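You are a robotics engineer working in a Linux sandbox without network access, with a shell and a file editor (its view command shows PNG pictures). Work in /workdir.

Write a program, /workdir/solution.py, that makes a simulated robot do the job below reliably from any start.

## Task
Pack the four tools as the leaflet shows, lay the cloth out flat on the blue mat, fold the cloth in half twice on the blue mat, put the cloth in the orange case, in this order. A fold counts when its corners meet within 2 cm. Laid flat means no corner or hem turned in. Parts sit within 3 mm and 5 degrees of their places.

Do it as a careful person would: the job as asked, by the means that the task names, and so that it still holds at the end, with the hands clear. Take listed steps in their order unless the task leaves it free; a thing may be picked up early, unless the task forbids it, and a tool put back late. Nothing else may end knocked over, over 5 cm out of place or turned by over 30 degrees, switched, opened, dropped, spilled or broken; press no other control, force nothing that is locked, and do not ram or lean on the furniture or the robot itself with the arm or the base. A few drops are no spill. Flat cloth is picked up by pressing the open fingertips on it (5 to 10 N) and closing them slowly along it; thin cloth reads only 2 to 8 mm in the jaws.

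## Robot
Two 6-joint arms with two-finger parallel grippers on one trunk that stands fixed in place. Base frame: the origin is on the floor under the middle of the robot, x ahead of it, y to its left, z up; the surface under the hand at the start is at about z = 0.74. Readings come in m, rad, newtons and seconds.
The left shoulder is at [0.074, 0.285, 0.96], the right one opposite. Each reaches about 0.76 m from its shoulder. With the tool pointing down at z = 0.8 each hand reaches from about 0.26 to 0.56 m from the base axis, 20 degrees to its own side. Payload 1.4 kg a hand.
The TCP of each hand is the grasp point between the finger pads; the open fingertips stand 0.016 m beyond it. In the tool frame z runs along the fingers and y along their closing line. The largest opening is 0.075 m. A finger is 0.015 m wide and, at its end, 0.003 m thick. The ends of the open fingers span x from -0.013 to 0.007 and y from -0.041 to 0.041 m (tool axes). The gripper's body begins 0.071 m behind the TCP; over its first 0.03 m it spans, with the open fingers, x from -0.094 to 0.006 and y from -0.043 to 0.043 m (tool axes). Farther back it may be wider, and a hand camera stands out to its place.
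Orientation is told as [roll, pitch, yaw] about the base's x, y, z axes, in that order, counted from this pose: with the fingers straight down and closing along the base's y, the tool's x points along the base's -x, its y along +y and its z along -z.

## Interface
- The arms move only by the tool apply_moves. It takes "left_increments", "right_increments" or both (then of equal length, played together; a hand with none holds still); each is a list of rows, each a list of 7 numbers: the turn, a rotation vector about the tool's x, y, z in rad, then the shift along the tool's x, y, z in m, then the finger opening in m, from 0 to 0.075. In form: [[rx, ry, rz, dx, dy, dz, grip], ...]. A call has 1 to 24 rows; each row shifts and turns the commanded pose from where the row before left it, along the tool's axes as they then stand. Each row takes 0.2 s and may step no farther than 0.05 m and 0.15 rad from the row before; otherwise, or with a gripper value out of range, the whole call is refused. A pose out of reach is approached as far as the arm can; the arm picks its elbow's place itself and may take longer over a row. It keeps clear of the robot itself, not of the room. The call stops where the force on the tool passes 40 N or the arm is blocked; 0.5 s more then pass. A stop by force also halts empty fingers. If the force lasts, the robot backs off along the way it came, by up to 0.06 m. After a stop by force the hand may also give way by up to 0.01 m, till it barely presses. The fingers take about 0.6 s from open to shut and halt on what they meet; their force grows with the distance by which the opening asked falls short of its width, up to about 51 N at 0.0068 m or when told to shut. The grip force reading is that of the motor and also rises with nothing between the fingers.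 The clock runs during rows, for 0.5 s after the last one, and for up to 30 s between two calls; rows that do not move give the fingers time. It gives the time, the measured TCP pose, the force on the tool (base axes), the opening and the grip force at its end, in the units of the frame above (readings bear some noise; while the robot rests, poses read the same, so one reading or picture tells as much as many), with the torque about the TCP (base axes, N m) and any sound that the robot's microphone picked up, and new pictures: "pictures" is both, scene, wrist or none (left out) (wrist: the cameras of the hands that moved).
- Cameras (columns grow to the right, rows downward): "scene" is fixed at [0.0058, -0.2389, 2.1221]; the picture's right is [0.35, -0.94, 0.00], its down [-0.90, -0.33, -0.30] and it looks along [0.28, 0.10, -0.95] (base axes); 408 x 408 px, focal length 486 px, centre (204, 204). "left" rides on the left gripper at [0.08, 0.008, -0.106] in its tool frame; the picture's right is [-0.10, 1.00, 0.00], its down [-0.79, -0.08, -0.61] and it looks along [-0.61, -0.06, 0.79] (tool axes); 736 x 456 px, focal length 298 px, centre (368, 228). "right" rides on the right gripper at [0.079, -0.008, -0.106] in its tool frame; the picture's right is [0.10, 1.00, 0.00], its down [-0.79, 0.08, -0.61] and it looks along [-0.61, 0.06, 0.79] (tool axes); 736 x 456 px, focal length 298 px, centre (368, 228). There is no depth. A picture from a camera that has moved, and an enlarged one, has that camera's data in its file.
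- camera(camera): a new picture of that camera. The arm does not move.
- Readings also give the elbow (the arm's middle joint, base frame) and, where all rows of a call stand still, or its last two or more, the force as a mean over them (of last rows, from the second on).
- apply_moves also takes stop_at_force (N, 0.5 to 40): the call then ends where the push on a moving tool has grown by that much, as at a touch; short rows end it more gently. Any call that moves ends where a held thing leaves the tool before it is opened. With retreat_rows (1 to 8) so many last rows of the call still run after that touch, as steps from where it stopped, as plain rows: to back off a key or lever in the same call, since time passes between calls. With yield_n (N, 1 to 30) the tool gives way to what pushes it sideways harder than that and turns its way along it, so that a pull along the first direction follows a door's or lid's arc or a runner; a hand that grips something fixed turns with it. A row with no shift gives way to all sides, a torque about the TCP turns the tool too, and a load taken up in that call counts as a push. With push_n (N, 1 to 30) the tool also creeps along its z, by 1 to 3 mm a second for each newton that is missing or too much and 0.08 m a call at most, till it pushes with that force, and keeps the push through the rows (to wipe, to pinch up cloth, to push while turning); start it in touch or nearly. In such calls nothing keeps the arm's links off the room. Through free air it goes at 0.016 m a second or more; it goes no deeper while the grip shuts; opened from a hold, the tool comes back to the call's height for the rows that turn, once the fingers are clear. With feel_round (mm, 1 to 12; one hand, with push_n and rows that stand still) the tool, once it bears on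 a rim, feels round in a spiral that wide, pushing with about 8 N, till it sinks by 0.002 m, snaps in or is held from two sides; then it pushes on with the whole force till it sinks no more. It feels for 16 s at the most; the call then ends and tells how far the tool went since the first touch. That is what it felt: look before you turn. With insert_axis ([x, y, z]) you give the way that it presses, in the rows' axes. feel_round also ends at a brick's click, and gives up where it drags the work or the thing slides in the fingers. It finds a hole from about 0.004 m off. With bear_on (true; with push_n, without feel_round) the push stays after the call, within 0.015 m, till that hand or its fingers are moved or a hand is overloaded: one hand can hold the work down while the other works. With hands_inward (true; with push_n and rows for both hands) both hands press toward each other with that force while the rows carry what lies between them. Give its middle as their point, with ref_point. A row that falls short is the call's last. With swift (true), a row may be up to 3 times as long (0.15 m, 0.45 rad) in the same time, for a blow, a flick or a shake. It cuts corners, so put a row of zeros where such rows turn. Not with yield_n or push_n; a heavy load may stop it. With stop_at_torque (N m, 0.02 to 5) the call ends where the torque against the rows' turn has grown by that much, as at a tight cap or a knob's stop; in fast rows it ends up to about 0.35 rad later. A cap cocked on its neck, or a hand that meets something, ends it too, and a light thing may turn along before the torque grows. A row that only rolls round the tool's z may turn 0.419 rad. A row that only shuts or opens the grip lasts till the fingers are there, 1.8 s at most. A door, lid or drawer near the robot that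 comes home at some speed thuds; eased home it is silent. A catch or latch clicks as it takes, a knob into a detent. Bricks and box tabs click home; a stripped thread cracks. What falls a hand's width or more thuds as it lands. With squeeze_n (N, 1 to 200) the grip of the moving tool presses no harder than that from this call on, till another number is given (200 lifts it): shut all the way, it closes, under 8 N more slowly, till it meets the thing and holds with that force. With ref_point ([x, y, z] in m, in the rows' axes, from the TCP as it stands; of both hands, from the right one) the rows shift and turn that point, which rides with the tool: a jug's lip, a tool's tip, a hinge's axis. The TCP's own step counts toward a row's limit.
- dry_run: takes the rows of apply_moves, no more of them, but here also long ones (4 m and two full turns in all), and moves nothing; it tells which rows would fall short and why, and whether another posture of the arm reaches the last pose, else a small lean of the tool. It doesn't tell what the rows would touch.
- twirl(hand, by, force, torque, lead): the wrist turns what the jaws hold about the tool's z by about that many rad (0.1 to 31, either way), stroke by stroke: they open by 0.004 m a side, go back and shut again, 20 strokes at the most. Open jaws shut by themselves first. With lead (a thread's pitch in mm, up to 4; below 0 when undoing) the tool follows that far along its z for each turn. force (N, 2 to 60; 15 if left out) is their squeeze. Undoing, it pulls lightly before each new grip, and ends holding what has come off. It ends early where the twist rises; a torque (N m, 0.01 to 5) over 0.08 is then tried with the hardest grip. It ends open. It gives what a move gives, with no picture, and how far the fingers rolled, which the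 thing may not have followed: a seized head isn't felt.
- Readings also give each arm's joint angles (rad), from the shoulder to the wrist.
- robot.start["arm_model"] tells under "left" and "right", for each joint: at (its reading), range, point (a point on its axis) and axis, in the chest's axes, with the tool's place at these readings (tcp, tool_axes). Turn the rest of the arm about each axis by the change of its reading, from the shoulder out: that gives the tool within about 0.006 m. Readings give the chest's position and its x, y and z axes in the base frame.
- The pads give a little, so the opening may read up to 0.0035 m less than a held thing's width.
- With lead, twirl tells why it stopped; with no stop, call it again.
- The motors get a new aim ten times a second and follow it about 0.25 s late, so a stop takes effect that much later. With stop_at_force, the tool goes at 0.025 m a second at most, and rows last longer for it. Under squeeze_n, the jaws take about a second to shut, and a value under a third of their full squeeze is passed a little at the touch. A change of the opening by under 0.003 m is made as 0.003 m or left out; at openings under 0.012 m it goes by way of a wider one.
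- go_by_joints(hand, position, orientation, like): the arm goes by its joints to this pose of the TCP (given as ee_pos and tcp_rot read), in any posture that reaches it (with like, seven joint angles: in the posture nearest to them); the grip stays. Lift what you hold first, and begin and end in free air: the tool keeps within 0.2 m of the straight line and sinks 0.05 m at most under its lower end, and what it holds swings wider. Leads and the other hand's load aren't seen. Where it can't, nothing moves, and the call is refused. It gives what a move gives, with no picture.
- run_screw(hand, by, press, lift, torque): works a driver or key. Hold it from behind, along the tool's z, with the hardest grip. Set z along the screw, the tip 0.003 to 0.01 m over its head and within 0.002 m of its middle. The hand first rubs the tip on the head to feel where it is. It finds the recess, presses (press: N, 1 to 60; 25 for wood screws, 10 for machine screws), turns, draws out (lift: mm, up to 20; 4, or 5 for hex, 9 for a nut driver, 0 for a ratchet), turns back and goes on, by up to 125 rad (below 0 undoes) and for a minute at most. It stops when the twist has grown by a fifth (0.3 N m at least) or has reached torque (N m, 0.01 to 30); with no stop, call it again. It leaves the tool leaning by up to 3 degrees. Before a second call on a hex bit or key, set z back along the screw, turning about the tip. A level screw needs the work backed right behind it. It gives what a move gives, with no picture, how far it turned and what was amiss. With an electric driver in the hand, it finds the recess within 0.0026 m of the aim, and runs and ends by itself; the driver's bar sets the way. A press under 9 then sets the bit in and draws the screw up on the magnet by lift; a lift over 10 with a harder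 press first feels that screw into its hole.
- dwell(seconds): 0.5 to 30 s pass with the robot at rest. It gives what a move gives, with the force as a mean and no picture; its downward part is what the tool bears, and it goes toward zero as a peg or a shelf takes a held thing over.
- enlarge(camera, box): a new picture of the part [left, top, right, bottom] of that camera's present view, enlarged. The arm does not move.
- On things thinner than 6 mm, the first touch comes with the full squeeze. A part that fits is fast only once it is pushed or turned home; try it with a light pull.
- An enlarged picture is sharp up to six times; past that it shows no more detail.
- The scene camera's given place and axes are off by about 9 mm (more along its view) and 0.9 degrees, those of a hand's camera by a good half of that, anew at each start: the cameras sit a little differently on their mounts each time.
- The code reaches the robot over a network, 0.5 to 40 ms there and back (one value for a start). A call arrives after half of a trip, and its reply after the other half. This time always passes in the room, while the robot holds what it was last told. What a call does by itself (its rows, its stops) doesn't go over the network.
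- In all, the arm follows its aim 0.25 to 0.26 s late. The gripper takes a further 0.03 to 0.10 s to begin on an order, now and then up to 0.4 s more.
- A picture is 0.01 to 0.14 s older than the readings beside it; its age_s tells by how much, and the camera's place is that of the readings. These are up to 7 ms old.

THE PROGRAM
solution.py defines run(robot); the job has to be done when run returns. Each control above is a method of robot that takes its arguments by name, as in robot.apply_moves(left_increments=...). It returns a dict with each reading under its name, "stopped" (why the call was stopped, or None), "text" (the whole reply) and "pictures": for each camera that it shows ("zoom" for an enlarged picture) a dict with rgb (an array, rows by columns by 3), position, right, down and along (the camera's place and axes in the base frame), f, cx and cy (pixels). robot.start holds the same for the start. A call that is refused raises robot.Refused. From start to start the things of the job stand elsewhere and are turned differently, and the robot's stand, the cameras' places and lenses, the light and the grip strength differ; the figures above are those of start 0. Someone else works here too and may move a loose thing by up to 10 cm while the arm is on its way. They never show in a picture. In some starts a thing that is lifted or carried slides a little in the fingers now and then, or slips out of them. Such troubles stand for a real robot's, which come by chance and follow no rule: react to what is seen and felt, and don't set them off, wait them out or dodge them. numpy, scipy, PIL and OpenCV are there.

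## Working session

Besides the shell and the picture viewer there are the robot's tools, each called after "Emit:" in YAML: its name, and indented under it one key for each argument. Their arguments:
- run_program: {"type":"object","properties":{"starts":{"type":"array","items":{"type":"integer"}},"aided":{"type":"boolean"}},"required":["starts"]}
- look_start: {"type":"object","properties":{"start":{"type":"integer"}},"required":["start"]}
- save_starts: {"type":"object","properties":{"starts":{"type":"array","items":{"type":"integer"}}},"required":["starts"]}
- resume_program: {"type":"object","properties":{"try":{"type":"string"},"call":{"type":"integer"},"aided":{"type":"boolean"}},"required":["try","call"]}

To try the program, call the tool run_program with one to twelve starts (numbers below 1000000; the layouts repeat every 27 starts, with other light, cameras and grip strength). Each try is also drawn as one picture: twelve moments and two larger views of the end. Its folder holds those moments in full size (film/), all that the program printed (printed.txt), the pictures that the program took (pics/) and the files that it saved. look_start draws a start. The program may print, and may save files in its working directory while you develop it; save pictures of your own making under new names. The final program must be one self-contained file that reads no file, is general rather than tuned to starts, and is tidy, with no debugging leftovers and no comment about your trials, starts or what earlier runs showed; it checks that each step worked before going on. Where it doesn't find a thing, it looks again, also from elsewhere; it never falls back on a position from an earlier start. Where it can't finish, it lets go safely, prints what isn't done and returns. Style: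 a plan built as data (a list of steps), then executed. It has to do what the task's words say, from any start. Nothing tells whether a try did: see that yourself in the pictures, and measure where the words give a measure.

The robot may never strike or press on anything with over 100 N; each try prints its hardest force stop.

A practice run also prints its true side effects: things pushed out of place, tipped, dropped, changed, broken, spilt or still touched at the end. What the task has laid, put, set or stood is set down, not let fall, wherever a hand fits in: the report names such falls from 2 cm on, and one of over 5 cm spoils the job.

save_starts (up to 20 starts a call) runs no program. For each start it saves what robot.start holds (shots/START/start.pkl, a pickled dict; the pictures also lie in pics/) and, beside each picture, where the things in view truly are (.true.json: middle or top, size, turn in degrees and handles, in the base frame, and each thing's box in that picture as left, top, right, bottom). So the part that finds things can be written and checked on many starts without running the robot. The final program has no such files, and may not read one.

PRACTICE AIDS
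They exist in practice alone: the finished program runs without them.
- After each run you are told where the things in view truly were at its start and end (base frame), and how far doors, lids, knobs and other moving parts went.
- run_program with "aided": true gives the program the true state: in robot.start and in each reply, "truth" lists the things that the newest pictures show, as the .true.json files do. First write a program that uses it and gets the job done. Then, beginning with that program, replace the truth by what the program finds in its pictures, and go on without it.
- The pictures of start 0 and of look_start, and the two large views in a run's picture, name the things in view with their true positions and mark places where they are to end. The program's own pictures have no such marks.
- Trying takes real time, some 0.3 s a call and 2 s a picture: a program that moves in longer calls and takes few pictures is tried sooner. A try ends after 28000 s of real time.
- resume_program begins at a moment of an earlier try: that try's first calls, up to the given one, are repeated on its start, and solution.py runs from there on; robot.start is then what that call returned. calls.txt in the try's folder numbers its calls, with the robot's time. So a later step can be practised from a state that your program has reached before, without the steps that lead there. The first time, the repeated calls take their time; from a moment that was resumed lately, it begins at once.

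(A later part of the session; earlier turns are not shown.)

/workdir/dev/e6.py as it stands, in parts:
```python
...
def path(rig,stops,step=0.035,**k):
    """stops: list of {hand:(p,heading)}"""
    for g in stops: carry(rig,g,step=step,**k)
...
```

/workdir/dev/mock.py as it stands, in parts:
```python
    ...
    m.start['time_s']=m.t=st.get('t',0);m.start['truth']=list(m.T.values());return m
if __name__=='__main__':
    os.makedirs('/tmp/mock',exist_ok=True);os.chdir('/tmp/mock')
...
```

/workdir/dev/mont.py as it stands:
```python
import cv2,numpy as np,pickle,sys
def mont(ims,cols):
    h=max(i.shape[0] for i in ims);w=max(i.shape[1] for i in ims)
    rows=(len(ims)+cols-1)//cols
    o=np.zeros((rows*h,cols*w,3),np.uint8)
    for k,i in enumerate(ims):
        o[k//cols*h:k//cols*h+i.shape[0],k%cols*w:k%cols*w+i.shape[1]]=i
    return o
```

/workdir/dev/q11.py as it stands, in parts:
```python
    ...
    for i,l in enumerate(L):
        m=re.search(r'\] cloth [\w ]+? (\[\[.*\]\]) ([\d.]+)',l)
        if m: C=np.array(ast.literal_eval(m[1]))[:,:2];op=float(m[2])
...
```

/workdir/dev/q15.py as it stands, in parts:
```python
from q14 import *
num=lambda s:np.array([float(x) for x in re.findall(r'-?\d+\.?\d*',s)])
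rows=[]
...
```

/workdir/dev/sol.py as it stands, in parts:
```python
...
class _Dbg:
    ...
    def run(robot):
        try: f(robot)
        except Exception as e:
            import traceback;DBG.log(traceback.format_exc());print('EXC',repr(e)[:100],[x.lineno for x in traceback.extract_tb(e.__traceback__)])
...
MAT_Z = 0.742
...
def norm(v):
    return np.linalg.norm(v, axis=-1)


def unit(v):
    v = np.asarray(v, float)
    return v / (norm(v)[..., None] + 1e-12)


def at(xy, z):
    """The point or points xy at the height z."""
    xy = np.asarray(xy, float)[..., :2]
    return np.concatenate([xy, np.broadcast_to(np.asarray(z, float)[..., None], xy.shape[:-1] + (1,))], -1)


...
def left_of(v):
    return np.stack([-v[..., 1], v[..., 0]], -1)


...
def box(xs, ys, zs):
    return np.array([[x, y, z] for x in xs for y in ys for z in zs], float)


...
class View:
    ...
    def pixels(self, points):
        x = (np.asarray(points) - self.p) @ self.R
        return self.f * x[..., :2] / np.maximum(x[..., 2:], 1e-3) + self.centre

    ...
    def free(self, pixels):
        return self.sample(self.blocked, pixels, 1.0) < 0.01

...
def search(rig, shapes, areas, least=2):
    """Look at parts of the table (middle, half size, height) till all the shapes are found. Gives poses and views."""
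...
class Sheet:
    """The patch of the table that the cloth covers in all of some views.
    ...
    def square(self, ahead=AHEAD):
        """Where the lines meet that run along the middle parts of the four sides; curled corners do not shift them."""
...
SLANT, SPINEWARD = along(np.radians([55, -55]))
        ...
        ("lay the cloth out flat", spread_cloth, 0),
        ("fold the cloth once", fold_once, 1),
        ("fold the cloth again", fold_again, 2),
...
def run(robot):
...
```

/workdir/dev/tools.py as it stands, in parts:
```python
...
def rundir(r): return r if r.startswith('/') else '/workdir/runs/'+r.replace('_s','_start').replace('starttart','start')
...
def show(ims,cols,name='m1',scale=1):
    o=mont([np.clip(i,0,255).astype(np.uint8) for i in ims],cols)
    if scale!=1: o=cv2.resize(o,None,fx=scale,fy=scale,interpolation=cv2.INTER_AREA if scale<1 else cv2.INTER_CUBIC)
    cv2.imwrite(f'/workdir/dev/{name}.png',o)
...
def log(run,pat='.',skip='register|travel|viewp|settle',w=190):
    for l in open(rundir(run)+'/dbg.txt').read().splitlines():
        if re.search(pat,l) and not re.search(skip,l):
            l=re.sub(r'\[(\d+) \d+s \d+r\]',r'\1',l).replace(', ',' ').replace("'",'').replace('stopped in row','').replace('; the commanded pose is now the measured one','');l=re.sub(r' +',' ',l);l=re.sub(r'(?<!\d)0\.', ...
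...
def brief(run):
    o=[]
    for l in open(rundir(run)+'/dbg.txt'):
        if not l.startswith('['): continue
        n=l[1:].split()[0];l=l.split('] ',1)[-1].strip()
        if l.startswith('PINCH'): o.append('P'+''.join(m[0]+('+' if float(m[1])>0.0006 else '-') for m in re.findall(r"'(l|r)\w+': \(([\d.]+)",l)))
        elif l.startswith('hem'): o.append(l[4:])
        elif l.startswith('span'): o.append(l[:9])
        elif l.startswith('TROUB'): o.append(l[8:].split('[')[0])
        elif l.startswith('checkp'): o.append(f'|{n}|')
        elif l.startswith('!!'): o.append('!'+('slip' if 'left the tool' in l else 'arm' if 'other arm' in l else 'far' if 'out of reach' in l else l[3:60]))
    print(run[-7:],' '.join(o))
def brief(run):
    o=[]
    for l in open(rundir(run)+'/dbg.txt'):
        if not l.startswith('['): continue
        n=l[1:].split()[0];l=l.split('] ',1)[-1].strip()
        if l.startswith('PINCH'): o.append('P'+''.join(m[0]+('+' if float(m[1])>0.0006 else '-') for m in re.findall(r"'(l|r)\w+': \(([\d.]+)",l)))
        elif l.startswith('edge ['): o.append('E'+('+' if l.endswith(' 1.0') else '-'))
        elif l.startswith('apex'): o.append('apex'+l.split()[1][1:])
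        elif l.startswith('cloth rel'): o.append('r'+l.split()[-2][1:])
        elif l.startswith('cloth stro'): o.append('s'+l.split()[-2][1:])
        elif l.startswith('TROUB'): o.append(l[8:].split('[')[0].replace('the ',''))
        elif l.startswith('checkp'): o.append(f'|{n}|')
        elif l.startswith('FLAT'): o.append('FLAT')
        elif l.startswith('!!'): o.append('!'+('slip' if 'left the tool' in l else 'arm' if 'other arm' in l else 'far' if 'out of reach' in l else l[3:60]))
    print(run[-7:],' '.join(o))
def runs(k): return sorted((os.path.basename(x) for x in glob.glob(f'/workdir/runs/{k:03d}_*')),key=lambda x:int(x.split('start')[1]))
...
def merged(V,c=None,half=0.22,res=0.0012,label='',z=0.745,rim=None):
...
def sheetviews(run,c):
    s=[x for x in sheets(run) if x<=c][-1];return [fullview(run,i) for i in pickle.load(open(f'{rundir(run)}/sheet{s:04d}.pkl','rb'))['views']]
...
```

Emit:
run_program:
  starts: [110,111,114,117,120,121,123,125,127,129,130,133]
  aided: true

```text
start 110: the program ran to its end; ended at 411 s after 236 calls; force stops 0; side effects: none; picture: runs/048_start110/film.png
truly, at the start (base frame, m): screen spray middle [0.632, -0.193, 0.793], turned 69.0 degrees; module puller middle [0.444, -0.443, 0.772], turned 116.0 degrees; dusting brush middle [0.7, -0.346, 0.785], turned -54.0 degrees; pocket torch middle [0.633, -0.304, 0.782], turned 54.0 degrees; cloth middle [0.461, 0.434, 0.763], its own corners [[0.353, 0.464, 0.741], [0.417, 0.401, 0.74], [0.546, 0.362, 0.741], [0.45, 0.505, 0.741]], 22% lying open; blue mat top [0.41, 0.06, 0.742], turned -90.0 degrees; orange case top [0.338, -0.275, 0.744], turned -90.0 degrees; service case middle [0.375, -0.275, 0.758], turned -90.0 degrees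; brush holder middle [0.57, -0.245, 0.749], turned -90.0 degrees
truly, at the end (base frame, m): screen spray middle [0.632, -0.193, 0.793], turned 69.0 degrees; module puller middle [0.444, -0.443, 0.772], turned 116.0 degrees; dusting brush middle [0.7, -0.346, 0.785], turned -54.0 degrees; pocket torch middle [0.633, -0.304, 0.782], turned 54.0 degrees; cloth middle [0.336, -0.285, 0.747], its own corners [[0.266, -0.212, 0.745], [0.258, -0.216, 0.747], [0.256, -0.211, 0.745], [0.267, -0.21, 0.745]], 27% lying open; blue mat top [0.41, 0.06, 0.742], turned -90.0 degrees; orange case top [0.338, -0.275, 0.744], turned -90.0 degrees; brush holder middle [0.57, -0.245, 0.749], turned -90.0 degrees; service case middle [0.375, -0.275, 0.758], turned -90.0 degrees; case leaflet middle [0.773, -0.053, 0.873], turned -89.0 degrees; scrap tray middle [0.43, 0.645, 0.755], turned -90.0 degrees
All done.

start 111: the program ran to its end; ended at 311 s after 186 calls; force stops 0; side effects: none; picture: runs/048_start111/film.png
truly, at the start (base frame, m): screen spray middle [0.679, -0.375, 0.793], turned 37.0 degrees; module puller middle [0.414, -0.425, 0.772], turned -51.0 degrees; dusting brush middle [0.527, -0.386, 0.785], turned 127.0 degrees; pocket torch middle [0.65, -0.131, 0.782], turned -123.0 degrees; cloth middle [0.403, 0.462, 0.76], its own corners [[0.29, 0.493, 0.741], [0.358, 0.43, 0.741], [0.481, 0.433, 0.741], [0.425, 0.594, 0.751]], 25% lying open; blue mat top [0.36, 0.11, 0.742], turned -90.0 degrees; orange case top [0.288, -0.225, 0.744], turned -90.0 degrees; service case middle [0.325, -0.225, 0.758], turned -90.0 degrees; brush holder middle [0.52, -0.195, 0.749], turned -90.0 degrees; case leaflet middle [0.704, 0.135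, 0.873], turned -89.0 degrees
truly, at the end (base frame, m): screen spray middle [0.679, -0.375, 0.793], turned 37.0 degrees; module puller middle [0.414, -0.425, 0.772], turned -51.0 degrees; dusting brush middle [0.527, -0.386, 0.785], turned 127.0 degrees; pocket torch middle [0.65, -0.131, 0.782], turned -123.0 degrees; cloth middle [0.284, -0.245, 0.747], its own corners [[0.21, -0.17, 0.753], [0.207, -0.177, 0.745], [0.205, -0.174, 0.747], [0.211, -0.169, 0.746]], 27% lying open; blue mat top [0.36, 0.11, 0.742], turned -90.0 degrees; orange case top [0.288, -0.225, 0.744], turned -90.0 degrees; service case middle [0.325, -0.225, 0.758], turned -90.0 degrees; brush holder middle [0.52, -0.195, 0.749], turned -90.0 degrees; scrap tray middle [0.38, 0.695, 0.755], turned -90.0 degrees
All done.

start 114: the program ran to its end; ended at 328 s after 189 calls; force stops 0; side effects: none; picture: runs/048_start114/film.png
truly, at the start (base frame, m): screen spray middle [0.571, -0.488, 0.793], turned 163.0 degrees; module puller middle [0.749, -0.353, 0.772], turned -27.0 degrees; dusting brush middle [0.598, -0.424, 0.785], turned 156.0 degrees; pocket torch middle [0.376, -0.491, 0.782], turned 157.0 degrees; cloth middle [0.391, 0.401, 0.76], its own corners [[0.288, 0.435, 0.741], [0.347, 0.375, 0.741], [0.472, 0.389, 0.741], [0.39, 0.488, 0.741]], 22% lying open; blue mat top [0.41, 0.01, 0.742], turned -90.0 degrees; orange case top [0.338, -0.325, 0.744], turned -90.0 degrees; service case middle [0.375, -0.325, 0.758], turned -90.0 degrees; brush holder middle [0.57, -0.295, 0.749], turned -90.0 degrees
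truly, at the end (base frame, m): screen spray middle [0.571, -0.488, 0.793], turned 163.0 degrees; module puller middle [0.749, -0.353, 0.772], turned -27.0 degrees; dusting brush middle [0.598, -0.424, 0.785], turned 156.0 degrees; pocket torch middle [0.376, -0.491, 0.782], turned 157.0 degrees; cloth middle [0.336, -0.328, 0.747], its own corners [[0.257, -0.255, 0.749], [0.263, -0.257, 0.745], [0.271, -0.252, 0.764], [0.285, -0.265, 0.763]], 26% lying open; blue mat top [0.41, 0.01, 0.742], turned -90.0 degrees; orange case top [0.338, -0.325, 0.744], turned -90.0 degrees; service case middle [0.375, -0.325, 0.758], turned -90.0 degrees; brush holder middle [0.57, -0.295, 0.749], turned -90.0 degrees; scrap tray middle [0.43, 0.595, 0.755], turned -90.0 degrees
All done.

start 117: the program ran to its end; ended at 535 s after 307 calls; force stops 1, the hardest at 40 N; side effects: none; picture: runs/048_start117/film.png
truly, at the start (base frame, m): screen spray middle [0.582, -0.278, 0.793], turned 96.0 degrees; module puller middle [0.432, -0.398, 0.772], turned -124.0 degrees; dusting brush middle [0.714, -0.212, 0.785], turned -136.0 degrees; pocket torch middle [0.6, -0.184, 0.782], turned 84.0 degrees; cloth middle [0.367, 0.474, 0.759], its own corners [[0.238, 0.457, 0.745], [0.309, 0.434, 0.741], [0.449, 0.408, 0.741], [0.386, 0.531, 0.763]], 28% lying open; blue mat top [0.36, 0.11, 0.742], turned -90.0 degrees; orange case top [0.288, -0.225, 0.744], turned -90.0 degrees; service case middle [0.325, -0.225, 0.758], turned -90.0 degrees; brush holder middle [0.52, -0.195, 0.749], turned -90.0 degrees; case leaflet middle [0.701, 0.152, 0.873], turned -91.0 degrees
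truly, at the end (base frame, m): screen spray middle [0.582, -0.278, 0.793], turned 96.0 degrees; module puller middle [0.432, -0.398, 0.772], turned -124.0 degrees; dusting brush middle [0.714, -0.212, 0.785], turned -136.0 degrees; pocket torch middle [0.6, -0.184, 0.782], turned 84.0 degrees; cloth middle [0.485, 0.066, 0.75], its own corners [[0.422, 0.137, 0.748], [0.533, 0.157, 0.745], [0.35, -0.004, 0.77], [0.532, -0.117, 0.759]], 42% lying open; blue mat top [0.36, 0.11, 0.742], turned -90.0 degrees; orange case top [0.288, -0.225, 0.744], turned -90.0 degrees; brush holder middle [0.52, -0.195, 0.749], turned -90.0 degrees; case leaflet middle [0.701, 0.152, 0.873], turned -91.0 degrees; service case middle [0.325, -0.225, 0.758], turned -90.0 degrees
Could not put the cloth in the case: the cloth has been moved.
EXC RuntimeError('time') [87, 2475, 2245, 2543]

start 120: the program ran to its end; ended at 444 s after 271 calls; force stops 0; side effects: none; picture: runs/048_start120/film.png
truly, at the start (base frame, m): screen spray middle [0.61, -0.463, 0.793], turned -37.0 degrees; module puller middle [0.695, -0.345, 0.772], turned 145.0 degrees; dusting brush middle [0.587, -0.3, 0.785], turned -177.0 degrees; pocket torch middle [0.545, -0.362, 0.782], turned 134.0 degrees; cloth middle [0.421, 0.413, 0.76], its own corners [[0.311, 0.414, 0.741], [0.374, 0.382, 0.741], [0.491, 0.346, 0.742], [0.475, 0.528, 0.743]], 23% lying open; blue mat top [0.36, 0.06, 0.742], turned -90.0 degrees; orange case top [0.288, -0.275, 0.744], turned -90.0 degrees; service case middle [0.325, -0.275, 0.758], turned -90.0 degrees; brush holder middle [0.52, -0.245, 0.749], turned -90.0 degrees; case leaflet middle [0.702, 0.046, 0.873], turned -83.0 degrees
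truly, at the end (base frame, m): screen spray middle [0.61, -0.463, 0.793], turned -37.0 degrees; module puller middle [0.695, -0.345, 0.772], turned 145.0 degrees; dusting brush middle [0.587, -0.3, 0.785], turned -177.0 degrees; pocket torch middle [0.545, -0.362, 0.782], turned 134.0 degrees; cloth middle [0.354, 0.055, 0.744], its own corners [[0.222, 0.198, 0.743], [0.216, -0.084, 0.772], [0.514, -0.086, 0.748], [0.502, 0.207, 0.746]], 89% lying open; blue mat top [0.36, 0.06, 0.742], turned -90.0 degrees; orange case top [0.288, -0.275, 0.744], turned -90.0 degrees; service case middle [0.325, -0.275, 0.758], turned -90.0 degrees; brush holder middle [0.52, -0.245, 0.749], turned -90.0 degrees
Could not fold the cloth again: the fold is not neat.
EXC RuntimeError('time') [87, 2475, 2245, 2543]

start 121: the program ran to its end; ended at 427 s after 256 calls; force stops 0; side effects: none; picture: runs/048_start121/film.png
truly, at the start (base frame, m): screen spray middle [0.717, -0.465, 0.793], turned -5.0 degrees; module puller middle [0.717, -0.384, 0.772], turned -145.0 degrees; dusting brush middle [0.627, -0.166, 0.786], turned 14.0 degrees; pocket torch middle [0.471, -0.486, 0.782], turned 123.0 degrees; cloth middle [0.379, 0.335, 0.762], its own corners [[0.296, 0.416, 0.745], [0.313, 0.333, 0.741], [0.425, 0.234, 0.741], [0.428, 0.415, 0.741]], 24% lying open; blue mat top [0.41, 0.01, 0.742], turned -90.0 degrees; orange case top [0.338, -0.325, 0.744], turned -90.0 degrees; service case middle [0.375, -0.325, 0.758], turned -90.0 degrees; brush holder middle [0.57, -0.295, 0.749], turned -90.0 degrees
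truly, at the end (base frame, m): screen spray middle [0.717, -0.465, 0.793], turned -5.0 degrees; module puller middle [0.717, -0.384, 0.772], turned -145.0 degrees; dusting brush middle [0.627, -0.166, 0.786], turned 14.0 degrees; pocket torch middle [0.471, -0.486, 0.782], turned 123.0 degrees; cloth middle [0.336, -0.322, 0.748], its own corners [[0.263, -0.256, 0.745], [0.256, -0.256, 0.749], [0.249, -0.258, 0.752], [0.264, -0.254, 0.759]], 26% lying open; blue mat top [0.41, 0.01, 0.742], turned -90.0 degrees; orange case top [0.338, -0.325, 0.744], turned -90.0 degrees; service case middle [0.375, -0.325, 0.758], turned -90.0 degrees; brush holder middle [0.57, -0.295, 0.749], turned -90.0 degrees; scrap tray middle [0.43, 0.595, 0.755], turned -90.0 degrees; case leaflet middle [0.768, -0.059, 0.873], turned -88.0 degrees
All done.

start 123: the program ran to its end; ended at 516 s after 284 calls; force stops 0; side effects: none; picture: runs/048_start123/film.png
truly, at the start (base frame, m): screen spray middle [0.414, -0.522, 0.793], turned 106.0 degrees; module puller middle [0.717, -0.384, 0.772], turned 157.0 degrees; dusting brush middle [0.506, -0.399, 0.785], turned -156.0 degrees; pocket torch middle [0.511, -0.227, 0.782], turned -91.0 degrees; cloth middle [0.39, 0.369, 0.76], its own corners [[0.28, 0.369, 0.748], [0.345, 0.346, 0.741], [0.482, 0.304, 0.741], [0.431, 0.493, 0.741]], 24% lying open; blue mat top [0.36, 0.01, 0.742], turned -90.0 degrees; orange case top [0.288, -0.325, 0.744], turned -90.0 degrees; service case middle [0.325, -0.325, 0.758], turned -90.0 degrees; brush holder middle [0.52, -0.295, 0.749], turned -90.0 degrees; case leaflet middle [0.697, -0.016, 0.873], turned -93.0 degrees
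truly, at the end (base frame, m): screen spray middle [0.414, -0.522, 0.793], turned 106.0 degrees; module puller middle [0.717, -0.384, 0.772], turned 157.0 degrees; dusting brush middle [0.506, -0.399, 0.785], turned -156.0 degrees; cloth middle [0.431, 0.001, 0.748], its own corners [[0.249, -0.105, 0.757], [0.386, -0.009, 0.747], [0.512, 0.155, 0.745], [0.543, -0.131, 0.743]], 57% lying open; blue mat top [0.36, 0.01, 0.742], turned -90.0 degrees; orange case top [0.288, -0.325, 0.744], turned -90.0 degrees; case leaflet middle [0.697, -0.016, 0.873], turned -93.0 degrees; brush holder middle [0.52, -0.295, 0.749], turned -90.0 degrees; service case middle [0.325, -0.325, 0.758], turned -90.0 degrees
EXC RuntimeError('time') [87, 2475, 2245, 2543]

start 125: the program ran to its end; ended at 303 s after 187 calls; force stops 0; side effects: none; picture: runs/048_start125/film.png
truly, at the start (base frame, m): screen spray middle [0.67, -0.183, 0.793], turned -32.0 degrees; module puller middle [0.637, -0.461, 0.772], turned 11.0 degrees; dusting brush middle [0.514, -0.168, 0.785], turned -16.0 degrees; pocket torch middle [0.54, -0.485, 0.782], turned 21.0 degrees; cloth middle [0.296, 0.383, 0.759], its own corners [[0.181, 0.414, 0.745], [0.226, 0.362, 0.742], [0.376, 0.317, 0.741], [0.405, 0.48, 0.741]], 27% lying open; blue mat top [0.36, 0.06, 0.742], turned -90.0 degrees; orange case top [0.288, -0.275, 0.744], turned -90.0 degrees; service case middle [0.325, -0.275, 0.758], turned -90.0 degrees; brush holder middle [0.52, -0.245, 0.749], turned -90.0 degrees
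truly, at the end (base frame, m): screen spray middle [0.67, -0.183, 0.793], turned -32.0 degrees; module puller middle [0.637, -0.461, 0.772], turned 11.0 degrees; dusting brush middle [0.514, -0.168, 0.785], turned -16.0 degrees; pocket torch middle [0.54, -0.485, 0.782], turned 21.0 degrees; cloth middle [0.286, -0.281, 0.748], its own corners [[0.211, -0.202, 0.745], [0.232, -0.204, 0.745], [0.214, -0.205, 0.745], [0.215, -0.2, 0.745]], 25% lying open; blue mat top [0.36, 0.06, 0.742], turned -90.0 degrees; orange case top [0.288, -0.275, 0.744], turned -90.0 degrees; service case middle [0.325, -0.275, 0.758], turned -90.0 degrees; brush holder middle [0.52, -0.245, 0.749], turned -90.0 degrees; scrap tray middle [0.38, 0.645, 0.755], turned -90.0 degrees
All done.

start 127: the program ran to its end; ended at 515 s after 310 calls; force stops 0; side effects: none; picture: runs/048_start127/film.png
truly, at the start (base frame, m): screen spray middle [0.516, -0.313, 0.793], turned 119.0 degrees; module puller middle [0.67, -0.451, 0.772], turned 154.0 degrees; dusting brush middle [0.628, -0.616, 0.785], turned -130.0 degrees; pocket torch middle [0.621, -0.359, 0.782], turned -44.0 degrees; cloth middle [0.374, 0.294, 0.762], its own corners [[0.271, 0.285, 0.75], [0.329, 0.274, 0.741], [0.466, 0.254, 0.741], [0.373, 0.389, 0.741]], 21% lying open; blue mat top [0.36, -0.09, 0.742], turned -90.0 degrees; orange case top [0.288, -0.425, 0.744], turned -90.0 degrees; service case middle [0.325, -0.425, 0.758], turned -90.0 degrees; brush holder middle [0.52, -0.395, 0.749], turned -90.0 degrees
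truly, at the end (base frame, m): screen spray middle [0.516, -0.313, 0.793], turned 119.0 degrees; module puller middle [0.67, -0.451, 0.772], turned 154.0 degrees; dusting brush middle [0.628, -0.616, 0.785], turned -130.0 degrees; pocket torch middle [0.621, -0.359, 0.782], turned -44.0 degrees; cloth middle [0.305, -0.025, 0.752], its own corners [[0.377, -0.177, 0.743], [0.237, -0.043, 0.748], [0.253, 0.077, 0.771], [0.236, -0.045, 0.76]], 27% lying open; blue mat top [0.36, -0.09, 0.742], turned -90.0 degrees; orange case top [0.288, -0.425, 0.744], turned -90.0 degrees; scrap tray middle [0.38, 0.495, 0.755], turned -90.0 degrees; case leaflet middle [0.707, -0.083, 0.873], turned -90.0 degrees; sending box hood middle [0.375, 0.73, 0.787], turned -90.0 degrees; sending box middle [0.375, 0.73, 0.788], turned -90.0 degrees; service case middle [0.325, -0.425, 0.758], turned -90.0 degrees; brush holder middle [0.52, -0.395, 0.749], turned -90.0 degrees
Could not fold the cloth again: the cloth slipped out of the fingers.
EXC RuntimeError('time') [87, 2475, 2245, 2543]

start 129: the program ran to its end; ended at 446 s after 269 calls; force stops 0; side effects: none; picture: runs/048_start129/film.png
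truly, at the start (base frame, m): screen spray middle [0.677, -0.191, 0.793], turned -82.0 degrees; module puller middle [0.771, -0.362, 0.772], turned -9.0 degrees; dusting brush middle [0.511, -0.464, 0.785], turned 25.0 degrees; pocket torch middle [0.724, -0.267, 0.782], turned -36.0 degrees; cloth middle [0.405, 0.409, 0.759], its own corners [[0.278, 0.442, 0.745], [0.349, 0.39, 0.741], [0.469, 0.353, 0.741], [0.425, 0.484, 0.752]], 26% lying open; blue mat top [0.46, 0.06, 0.742], turned -90.0 degrees; orange case top [0.388, -0.275, 0.744], turned -90.0 degrees; service case middle [0.425, -0.275, 0.758], turned -90.0 degrees; brush holder middle [0.62, -0.245, 0.749], turned -90.0 degrees
truly, at the end (base frame, m): screen spray middle [0.677, -0.191, 0.793], turned -82.0 degrees; module puller middle [0.771, -0.362, 0.772], turned -9.0 degrees; dusting brush middle [0.511, -0.464, 0.785], turned 25.0 degrees; pocket torch middle [0.724, -0.267, 0.782], turned -36.0 degrees; cloth middle [0.387, -0.289, 0.747], its own corners [[0.321, -0.214, 0.745], [0.319, -0.213, 0.748], [0.316, -0.21, 0.747], [0.316, -0.212, 0.746]], 26% lying open; blue mat top [0.46, 0.06, 0.742], turned -90.0 degrees; orange case top [0.388, -0.275, 0.744], turned -90.0 degrees; service case middle [0.425, -0.275, 0.758], turned -90.0 degrees; brush holder middle [0.62, -0.245, 0.749], turned -90.0 degrees; scrap tray middle [0.48, 0.645, 0.755], turned -90.0 degrees
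All done.

start 130: the program ran to its end; ended at 445 s after 264 calls; force stops 0; side effects: none; picture: runs/048_start130/film.png
truly, at the start (base frame, m): screen spray middle [0.535, -0.602, 0.793], turned 158.0 degrees; module puller middle [0.628, -0.546, 0.772], turned -159.0 degrees; dusting brush middle [0.564, -0.457, 0.785], turned 24.0 degrees; pocket torch middle [0.606, -0.399, 0.782], turned 109.0 degrees; cloth middle [0.333, 0.251, 0.763], its own corners [[0.256, 0.331, 0.742], [0.29, 0.271, 0.74], [0.358, 0.16, 0.742], [0.368, 0.308, 0.741]], 18% lying open; blue mat top [0.36, -0.09, 0.742], turned -90.0 degrees; orange case top [0.288, -0.425, 0.744], turned -90.0 degrees; service case middle [0.325, -0.425, 0.758], turned -90.0 degrees; brush holder middle [0.52, -0.395, 0.749], turned -90.0 degrees
truly, at the end (base frame, m): screen spray middle [0.535, -0.602, 0.793], turned 158.0 degrees; module puller middle [0.628, -0.546, 0.772], turned -159.0 degrees; dusting brush middle [0.564, -0.457, 0.785], turned 24.0 degrees; pocket torch middle [0.606, -0.399, 0.782], turned 109.0 degrees; cloth middle [0.376, -0.01, 0.75], its own corners [[0.256, -0.048, 0.743], [0.246, -0.033, 0.743], [0.291, 0.061, 0.745], [0.422, 0.111, 0.763]], 37% lying open; blue mat top [0.36, -0.09, 0.742], turned -90.0 degrees; orange case top [0.288, -0.425, 0.744], turned -90.0 degrees; service case middle [0.325, -0.425, 0.758], turned -90.0 degrees; brush holder middle [0.52, -0.395, 0.749], turned -90.0 degrees; case leaflet middle [0.689, -0.145, 0.873], turned -97.0 degrees
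Could not fold the cloth again: the fold is not neat.
EXC RuntimeError('time') [87, 2475, 2245, 2543]

start 133: the program ran to its end; ended at 505 s after 284 calls; force stops 0; side effects: none; picture: runs/048_start133/film.png
truly, at the start (base frame, m): screen spray middle [0.729, -0.4, 0.793], turned 149.0 degrees; module puller middle [0.536, -0.54, 0.772], turned 120.0 degrees; dusting brush middle [0.585, -0.384, 0.785], turned -17.0 degrees; pocket torch middle [0.596, -0.29, 0.782], turned 98.0 degrees; cloth middle [0.357, 0.32, 0.757], its own corners [[0.227, 0.315, 0.745], [0.3, 0.292, 0.74], [0.446, 0.263, 0.743], [0.423, 0.455, 0.741]], 33% lying open; blue mat top [0.36, -0.04, 0.742], turned -90.0 degrees; orange case top [0.288, -0.375, 0.744], turned -90.0 degrees; service case middle [0.325, -0.375, 0.758], turned -90.0 degrees; brush holder middle [0.52, -0.345, 0.749], turned -90.0 degrees; case leaflet middle [0.689, -0.037, 0.873], turned -91.0 degrees
truly, at the end (base frame, m): screen spray middle [0.729, -0.4, 0.793], turned 149.0 degrees; module puller middle [0.536, -0.54, 0.772], turned 120.0 degrees; dusting brush middle [0.585, -0.384, 0.785], turned -17.0 degrees; pocket torch middle [0.596, -0.29, 0.782], turned 98.0 degrees; cloth middle [0.463, 0.003, 0.755], its own corners [[0.548, -0.153, 0.743], [0.352, -0.042, 0.776], [0.481, 0.034, 0.762], [0.526, 0.137, 0.754]], 36% lying open; blue mat top [0.36, -0.04, 0.742], turned -90.0 degrees; orange case top [0.288, -0.375, 0.744], turned -90.0 degrees; case leaflet middle [0.689, -0.037, 0.873], turned -91.0 degrees; brush holder middle [0.52, -0.345, 0.749], turned -90.0 degrees; service case middle [0.325, -0.375, 0.758], turned -90.0 degrees
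EXC RuntimeError('time') [87, 2475, 2245, 2543]
```

```bash
cd /workdir/dev && cat > q9.py <<'E'
from tools import *
def cornersof(l): return np.array(eval(re.search(r'\[\[.*\]\]',l)[0]),float)
def gaps(C,n):
    D=norm(C[:,None]-C)
    return D.max() if n==2 else min(max(D[0,1],D[2,3]),max(D[0,3],D[1,2]))
def brief(run):
    o=[]
    for l in open(rundir(run)+'/dbg.txt'):
        if not l.startswith('['): continue
        n=l[1:].split()[0];real=l.split(']')[0].split()[-1];l=l.split('] ',1)[-1].strip()
        if l.startswith('PINCH'): o.append(''.join(m[0]+('+' if float(m[1])>0.0006 else '-') for m in re.findall(r"'(l|r)\w+': \(([\d.]+)",l)))
        elif l.startswith('edge ['): o.append('E'+('+' if l.endswith(' 1.0') else '-')+'d'*('True' in l))
        elif l.startswith('apex'): o.append('apex'+l.split()[1][1:])
        elif l.startswith('cloth rel'): o.append('r'+l.split()[-2][1:])
        elif l.startswith('slide'): x,y=[float(v) for v in re.findall(r'-?\d+\.?\d*',l)[:2]];o.append(('x%+d'%(x*1000) if abs(x)>abs(y) else 'y%+d'%(y*1000))+'!'*('False' in l))
        elif l.startswith('cloth stro'): o[-1]+='>'+l.split()[-2][2:]
        elif l.startswith('TROUB'): o.append('T:'+l[8:].split('[')[0].replace('the ',''))
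        elif l.startswith('checkp'): o.append(f'|{n}|')
        elif l.startswith('FLAT'): o.append('FLAT')
        elif l.startswith('beneath'): o.append('b'+l.split()[1])
        elif l.startswith('cloth once'): o.append('ONCE%d'%gaps(cornersof(l),1))
        elif l.startswith('cloth twice'): o.append('TWICE%d'%gaps(cornersof(l),2))
        elif l.startswith('cloth stowed'): o.append('STOW%d'%gaps(cornersof(l),2))
        elif l.startswith('!!'): o.append('!'+('slip' if 'left the tool' in l else 'arm' if 'other arm' in l else 'body' if "robot's body" in l else 'far' if 'out of reach' in l else l[3:60]))
    print(run[-3:],' '.join(o),real)
if __name__=='__main__':
    for r in runs(int(sys.argv[1])): brief(r)
E
python q9.py 48
```

```text
110 |7| l+ r+ r.38 apex.292 r+ r.64 |56| E- !slip l-r+ l- l+ r.63 |87| E+d !slip r+l- l+ r.71 |116| E- l+r+ r.9 |135| x+55>98 |146| x-55>98 |157| FLAT r+l+ r.51 ONCE6 |177| b0.26 TWICE10 |209| STOW11 1239r
111 |9| l+ r+ r.52 apex.357 !slip r- r+ r.86 |62| x-27>93 |73| x+32>95 |84| x-25>98 |95| x+26>99 |106| FLAT r+l+ r.51 ONCE11 |127| b0.49 TWICE14 |159| STOW11 961r
114 |7| l+ r+ r.44 apex.351 r+ r.63 |54| E- l+r+ r.92 |74| x+55>98 |85| x+35>97 |96| x-55>97 |107| FLAT r+l+ r.51 ONCE32 |127| b0.22 TWICE41 |159| STOW32 1009r
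117 |7| l+ r+ r.48 apex.255 !STOP stopped in row 9 (right hand): the arm was blocked;  !STOP stopped in row 4 (right hand): the arm was blocked;  !STOP stopped in row 6 (right hand): the arm was blocked;  !STOP stopped in row 4 (right hand): the arm was blocked;  !STOP stopped in row 6 (right hand): the arm was blocked;  !STOP stopped in row 4 (right hand): the arm was blocked;  r+ r.58 |58| E- !slip !arm l-r+ l+ r.78 |87| E+ r+l+ r.85 |108| E- l+r+ r.91 |129| x-52>9 |140| x+55>96 |151| x-31>96 |162| x+38>99 |173| FLAT r+l+ r.52 ONCE18 |193| !slip b0.42 !STOP stopped in row 5 (right hand): the force on the tool b0.77 TWICE80 |243| T:cloth has been moved  |262| l+ r+ r.56 apex.236 !slip r- r+ r.42 1642r
120 |7| l+ r- r+ r.4 apex.317 !slip r- r+ r.56 |66| E- l+r+ r.74 |85| E+ r+l+ r.9 |104| x-50>96 |115| x+28>98 |126| FLAT r+l+ r.51 ONCE21 |145| b1.0 b1.0 b0.8 TWICE156 |205| T:fold is not neat  |212| E+ !slip r-l+ r+ r.51 |240| E- !slip l-r+ l+ r.89 |267| x-36>89 1387r
121 |7| l+ r+ r.54 apex.341 r+ r.83 |51| x-55>94 |62| x+41>93 |73| x-55>95 |84| x+41>95 |95| E+ r+l+ r.8 |115| E- l+r+ r.9 |134| x+55>98 |145| y-25>98 |156| x+41>98 |167| y-25>98 |178| FLAT r+l+ r.52 ONCE15 |198| b0.29 TWICE21 |228| STOW17 1110r
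123 |7| l+ T:cloth could not be pinched  |30| l+ r+ r.52 apex.224 r+ r.53 |78| E- l+r+ r.65 |97| E+ r+l+ r.77 |116| E- l+r- r+ r.76 |142| E+ !STOP stopped in row 9 (right hand): the arm was blocked;  !STOP stopped in row 4 (right hand): the arm was blocked;  !STOP stopped in row 6 (right hand): the arm was blocked;  !STOP stopped in row 4 (right hand): the arm was blocked;  !STOP stopped in row 6 (right hand): the arm was blocked;  !STOP stopped in row 4 (right hand): the arm was blocked;  r+l+ r.84 |170| x-51>92 |181| x+23>93 |192| x-20>94 |203| x+24>95 |214| E+ r+l+ !slip T:cloth slipped out of fingers  |237| l+ r+ r.47 apex.341 r- r- r+ r.57 1494r
125 |7| !slip l- l+ r+ r.52 apex.378 r+ r.86 |60| x-55>94 |71| x-38>93 |82| x+53>98 |93| x-25>98 |104| FLAT r+l+ r.51 ONCE9 |125| b0.18 TWICE29 |158| STOW21 898r
127 |7| l+ r+ r.37 apex.382 r+ r.58 |55| E- l+r+ r.73 |75| E+ r+l+ r.84 |96| x-55>93 |107| x+43>93 |118| x-45>97 |129| x+34>96 |140| E- !slip l-r- T:no clear way for left and right arm  |158| x-26>97 |169| x+26>97 |180| x-15>98 |191| x+22>98 |202| E- l+r+ r.92 |223| x-41>96 |234| x+52>98 |245| FLAT r+l+ r.51 ONCE41 |266| b1.0 b0.81 T:cloth slipped out of fingers  1406r
129 |7| l+ r+ r.58 apex.295 !STOP stopped in row 12 (right hand): the arm was blocked; !STOP stopped in row 9 (right hand): the arm was blocked;  !STOP stopped in row 5 (right hand): the arm was blocked;  !STOP stopped in row 7 (right hand): the arm was blocked;  !STOP stopped in row 5 (right hand): the arm was blocked;  !STOP stopped in row 7 (right hand): the arm was blocked;  !STOP stopped in row 5 (right hand): the arm was blocked;  r+ r.61 |60| E- !arm !slip !arm l-r+ l+ r.82 |88| x+55>89 |99| y+55>94 |111| x+48>96 |122| x-55>96 |133| E+ r+l+ r.89 |154| x+55>95 |165| x+48>94 |176| x-55>99 |187| FLAT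 r+l+ r.51 ONCE4 |205| b0.04 TWICE7 |239| STOW6 1304r
130 |7| l+ r+ r.49 apex.253 r+ r.62 |53| E- l+r+ r.76 |75| E+ !slip r-l+ r+ r.86 |104| x-55>98 |115| x+30>97 |126| x-40>98 |137| x+42>97 |148| E- l+r+ r.96 |169| x-41>99 |180| FLAT r+l+ r.51 ONCE16 |200| b1.0 b1.0 b0.82 TWICE230 |264| T:fold is not neat  1226r
133 |7| l- l+ r+ r.41 apex.289 r+ r.62 |59| E- !slip l-r- l+r+ r.83 |89| x-52>81 |100| E+ r+l+ r.87 |121| x-49>93 |132| x+38>96 |143| x-31>96 |154| x+27>98 |165| E+ r+l+ !slip T:cloth slipped out of fingers  |188| l+ T:cloth could not be pinched  |210| l+ r+ !slip T:cloth slipped out of fingers  |245| l+ r+ r.4 apex.227 r+ r.36 1532r
```

```bash
cd /workdir/dev && cat > q16.py <<'E'
from q9 import *
def ev(run):
    return [(int(l[1:].split()[0]),l.split('] ',1)[1].strip()) for l in open(rundir(run)+'/dbg.txt') if l.startswith('[')]
SL=SLANT
if __name__=='__main__':
  for r in runs(int(sys.argv[1])):
    E=ev(r)
    for i,(n,l) in enumerate(E):
        if l!='FLAT': continue
        j=next((k for k in range(i,len(E)) if E[k][1].startswith(('cloth once','cloth failed'))),None)
        if j is None: continue
        C=cornersof(E[i+1][1]);pin=[x for _,x in E[i:j] if x.startswith('PINCH')]
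        print(r[-3:],n,'flat z',(C[:,2]-743).astype(int).tolist(),'len',norm(np.roll(C,-1,0)-C).astype(int).tolist(),E[i-1][1][6:].split('] 0')[0][:70],[x for _,x in E[i:j] if x.startswith('shut')][0][5:].replace("'",'').replace('.0,',',').replace('.0]',']'))
        for _,x in E[i+2:j+1]:
            if x.startswith(('cloth laid','cloth once')):
                C=cornersof(x);u=C[:,:2]@left_of(SL);o=np.argsort(u);s=''
                for a,b in (o[:2],o[2:]):
                    a,b=(a,b) if C[a,:2]@SL<C[b,:2]@SL else (b,a);d=C[b]-C[a];s+=' | along %d across %d z %d %d'%(d[:2]@SL,d[:2]@left_of(SL),C[a,2]-743,C[b,2]-743)
                print('    ',x[6:10],s,E[j+2][1] if 'once' in x and j+2<len(E) else '')
E
python q16.py 48
```

```text
110 157 flat z [4, 0, 0, 0] len [308, 316, 308, 315] [310 298 311 305] [-4 -1 -4  7] [8 6 8 2] 1.017 [0.385 0.05 ] {right: (0.0029, [-3, -1, -0]), left: (0.0027, [-1, 0, -0])}
     laid  | along 6 across -4 z 6 4 | along 1 across -1 z 0 0 
     once  | along 5 across -3 z 6 5 | along 1 across -1 z 0 0 sides [149 311 151 311] [-2  2 -2 -3] [4 3 5 7] 0.518 [0.396 0.035]
111 106 flat z [3, 0, 4, 0] len [313, 315, 301, 315] [310 295 308 311] [ 0  4  2 -3] [5 3 3 6] 1.011 [0.374 0.086] {right: (0.002, [-1, -1, -2]), left: (0.0049, [-2, -1, -1])}
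     laid  | along 2 across -5 z 0 0 | along 5 across -8 z 5 0 
     once  | along 2 across -5 z 0 0 | along 5 across -8 z 5 0 sides [140 302 152 316] [-3  4  3 -5] [ 5  1  3 12] 0.504 [0.363 0.075]
114 107 flat z [9, 3, 0, 0] len [311, 309, 313, 310] [310 302 305 305] [ 1 -4 -1  9] [5 8 5 3] 1.006 [0.416 0.025] {right: (0.0029, [-3, -0, -0]), left: (0.0082, [1, 0, 1])}
     laid  | along 0 across -3 z 10 0 | along 23 across -19 z 0 9 
     once  | along 0 across -3 z 10 0 | along 22 across -20 z 0 10 sides [153 311 145 311] [-2  4 -2 -4] [4 2 4 9] 0.512 [0.41  0.019]
117 173 flat z [1, 0, 8, 0] len [299, 308, 309, 317] [310 303 303 298] [-2 -1  4 -1] [4 4 9 8] 1.011 [0.383 0.101] {right: (0.0078, [-0, 0, 1]), left: (0.002, [0, 2, -0])}
     laid  | along 8 across -10 z 2 4 | along 13 across 9 z 0 6 
     once  | along 2 across -7 z 2 4 | along 13 across 9 z 0 6 sides [147 312 137 314] [-2  0 -2 -4] [ 3  4  4 14] 0.51 [0.368 0.077]
120 126 flat z [0, 0, 0, 0] len [310, 306, 311, 310] [304 302 304 299] [-4 -2  1 -5] [10  6  3  8] 1.014 [0.373 0.065] {right: (0.0048, [-0, -0, -1]), left: (0.0041, [-2, -1, -0])}
     laid  | along 9 across -18 z 0 0 | along 3 across -12 z 0 0 
     once  | along 9 across -18 z 0 0 | along 3 across -12 z 0 0 sides [144 310 142 321] [-2 12  1 -7] [ 4  2  3 16] 0.498 [0.363 0.031]
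121 178 flat z [0, 9, 0, 14] len [309, 305, 302, 308] [304 304 295 304] [-4 -2 -2  0] [8 6 6 6] 1.007 [0.442 0.022] {right: (0.0059, [-1, -1, -2]), left: (0.0034, [-0, -0, -1])}
     laid  | along 0 across 4 z 5 0 | along 3 across 8 z 15 2 
     once  | along 0 across -5 z 0 5 | along 2 across 8 z 15 2 sides [149 315 141 317] [ 0 -2  2 -2] [2 4 4 9] 0.512 [0.407 0.012]
125 104 flat z [0, 0, 0, 0] len [310, 310, 309, 310] [304 303 305 303] [-3 -2  2 -2] [7 5 2 6] 1.007 [0.387 0.047] {right: (0.0035, [0, -1, 1]), left: (0.0051, [-1, 0, 0])}
     laid  | along 6 across 0 z 0 0 | along 7 across 0 z 0 0 
     once  | along 8 across -5 z 0 0 | along 5 across 5 z 0 0 sides [148 312 148 311] [-3  3  2 -6] [7 2 3 9] 0.513 [0.402 0.043]
127 245 flat z [0, 0, 0, 0] len [309, 304, 309, 311] [304 301 304 299] [-2 -7  0  2] [ 7 10  6  5] 1.01 [ 0.397 -0.057] {right: (0.0024, [-1, -1, 1]), left: (0.0053, [0, 0, 0])}
     laid  | along 8 across -10 z 0 0 | along 24 across -31 z 0 10 
     once  | along 8 across -11 z 0 0 | along 23 across -32 z 0 10 sides [139 316 144 311] [ 2  5 -2 -4] [ 3  6  7 15] 0.503 [ 0.376 -0.063]
129 187 flat z [0, 0, 0, 0] len [302, 312, 304, 314] [304 296 306 297] [-5 -4 -5  2] [9 7 8 5] 1.011 [0.462 0.04 ] {right: (0.0025, [0, -0, -1]), left: (0.0022, [1, 1, 0])}
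     laid  | along 1 across 1 z 0 1 | along 2 across 3 z 0 1 
     once  | along 1 across 1 z 0 1 | along 2 across 3 z 0 1 sides [151 312 143 305] [-3  2 -2 -4] [4 4 5 8] 0.509 [0.452 0.037]
130 180 flat z [0, 0, 0, 0] len [313, 314, 305, 313] [307 295 309 309] [-2 -4  0  2] [9 7 5 4] 1.022 [ 0.354 -0.057] {right: (0.0066, [-2, 1, -0]), left: (0.0045, [-1, 1, 0])}
     laid  | along 16 across -4 z 5 5 | along 4 across -6 z 0 0 
     once  | along 15 across -4 z 5 5 | along 4 across -5 z 0 0 sides [147 316 143 312] [ 0  3  1 -4] [ 8 10  4  6] 0.504 [ 0.37  -0.068]
```

```bash
cd /workdir/dev && cat > /tmp/a.py <<'E'
import sys;sys.path.insert(0,'/workdir/dev')
from q16 import *
ims=[]
for r in runs(48):
    E=ev(r);row=[]
    for i,(n,l) in enumerate(E):
        if l=='FLAT' or l.startswith(('cloth once','cloth twice')):
            V=sheetviews(r,n+(l!='FLAT'));S=Sheet(V);row.append(merged(V,c=S.middle,half=0.2,res=0.0017,label=f'{r[-3:]}@{n}',rim=S.rim))
    if row: ims+=(row+[row[0]*0]*3)[:3]
show(ims,6,'m1')
E
python /tmp/a.py
```

```text
(no output)
```

View /workdir/dev/m1.png

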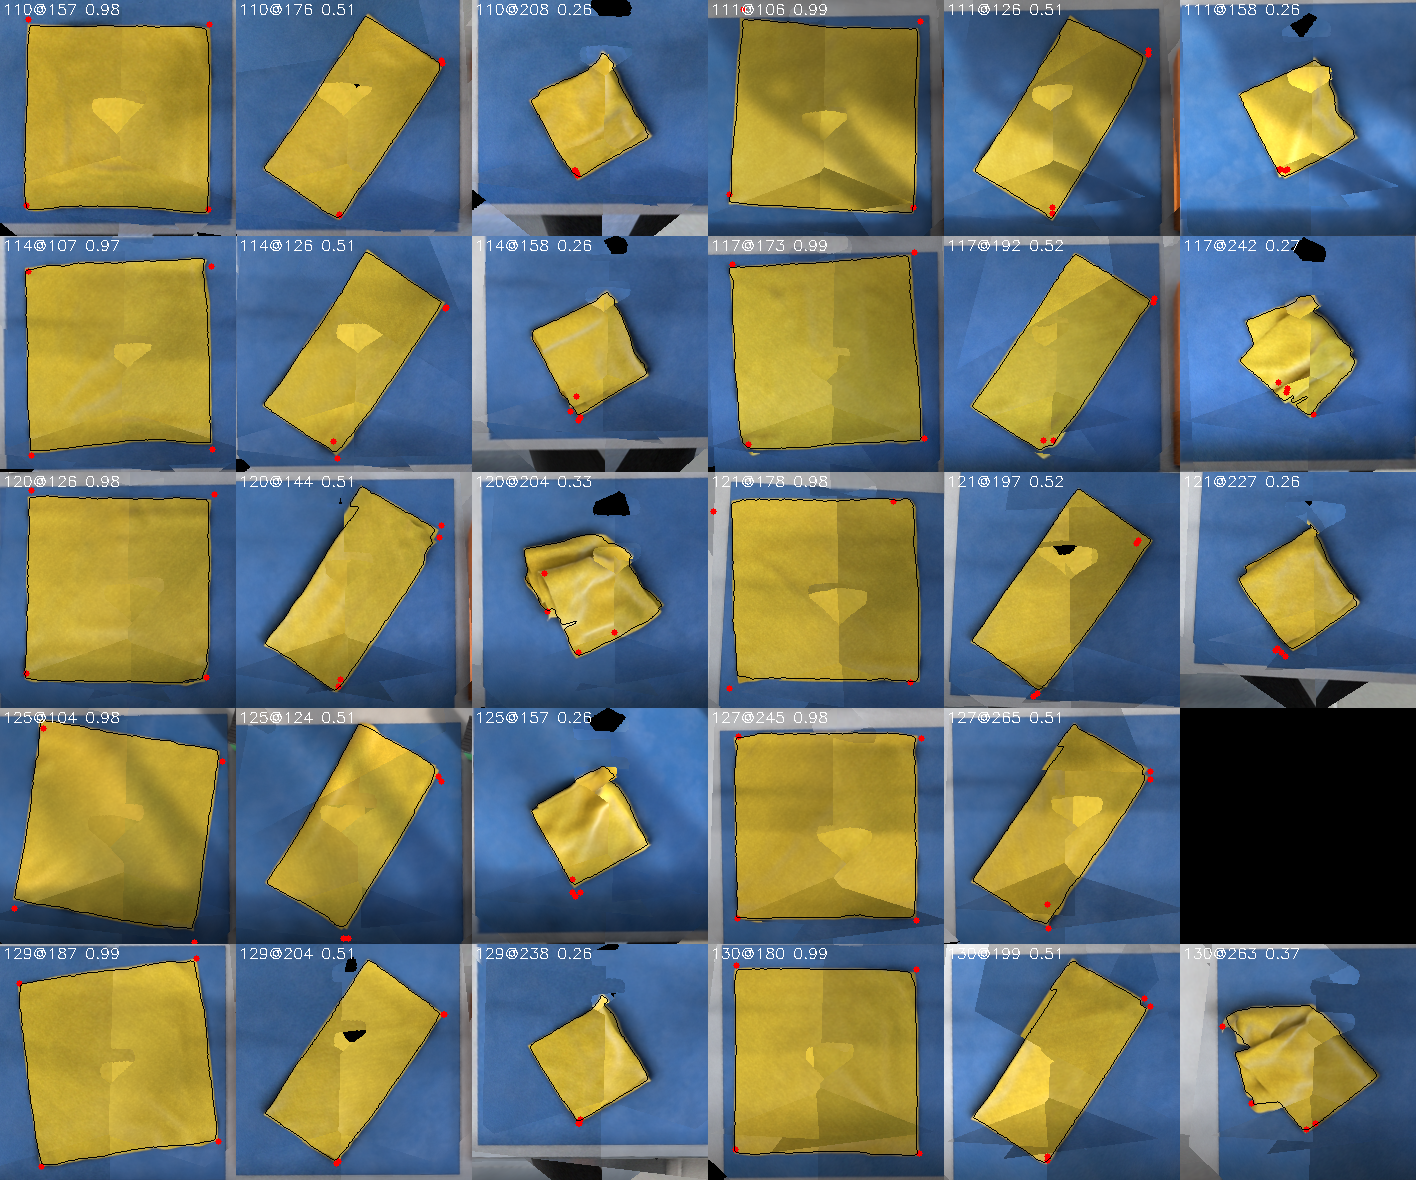

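```bash
cd /workdir/dev && cat >> tools.py <<'E'

def crop(v,P,half=0.05,size=200,label=''):
    u=v.pixels(P);h=half*v.f/norm(v.p-P);im=cv2.getRectSubPix(v.rgb,(int(2*h),int(2*h)),tuple(map(float,u)))[...,::-1]
    im=cv2.resize(im*200/np.percentile(im[...,2],90),(size,size),interpolation=cv2.INTER_CUBIC);im=np.ascontiguousarray(np.clip(im,0,255).astype(np.uint8))
    cv2.putText(im,label,(2,14),0,0.5,(255,255,255));return im
def seeing(V,P,r=0.025):
    return [v for v in sorted(V,key=lambda v:norm(v.p-P)) if v.free(v.pixels(P+box((-r,r),(-r,r),(0,)))).all()]
E
cat > /tmp/a.py <<'E'
import sys;sys.path.insert(0,'/workdir/dev')
from q16 import *
ims=[]
for r in runs(48):
    E=ev(r)
    for i,(n,l) in enumerate(E):
        if l.startswith('cloth once'):
            V=sheetviews(r,n+1);S=Sheet(V);q=S.square(SLANT)
            for k in (3,0):
                P=at(q[k]+0.02*unit(S.middle-q[k]),MAT_Z);W=seeing(V,P)[:2] or V[:1];W=(W+W)[:2]
                ims+=[crop(v,P,0.055,175,f'{r[-3:]} {"LR"[k==0]}') for v in W]
            print(r[-3:],[x[6:].split('] 0')[0].replace(', ',' ') for _,x in E[i-14:i] if x.startswith('cloth hung')])
show(ims,8,'m1')
E
python /tmp/a.py
```

```text
110 ['hung [[482 -170 780] [237 23 783] [237 26 782] [476 -159 783]']
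111 ['hung [[220 50 790] [484 -117 783] [487 -113 782] [227 62 790]']
114 ['hung [[478 -171 787] [471 -182 782] [215 6 783] [223 3 789]']
117 ['hung [[478 -131 779] [241 69 789] [243 76 784] [478 -129 783]']
120 ['hung [[488 -161 784] [473 -157 785] [224 18 791] [228 20 790]']
121 ['hung [[481 -163 779] [479 -148 783] [214 8 790] [217 -2 788]']
125 ['hung [[214 23 784] [466 -160 781] [465 -157 780] [215 31 786]']
127 ['hung [[463 -271 783] [461 -272 785] [210 -89 787] [235 -96 792]']
129 ['hung [[499 -157 786] [251 22 789] [256 22 788] [501 -156 784]']
130 ['hung [[488 -262 784] [234 -78 786] [238 -73 781] [481 -253 786]']
```

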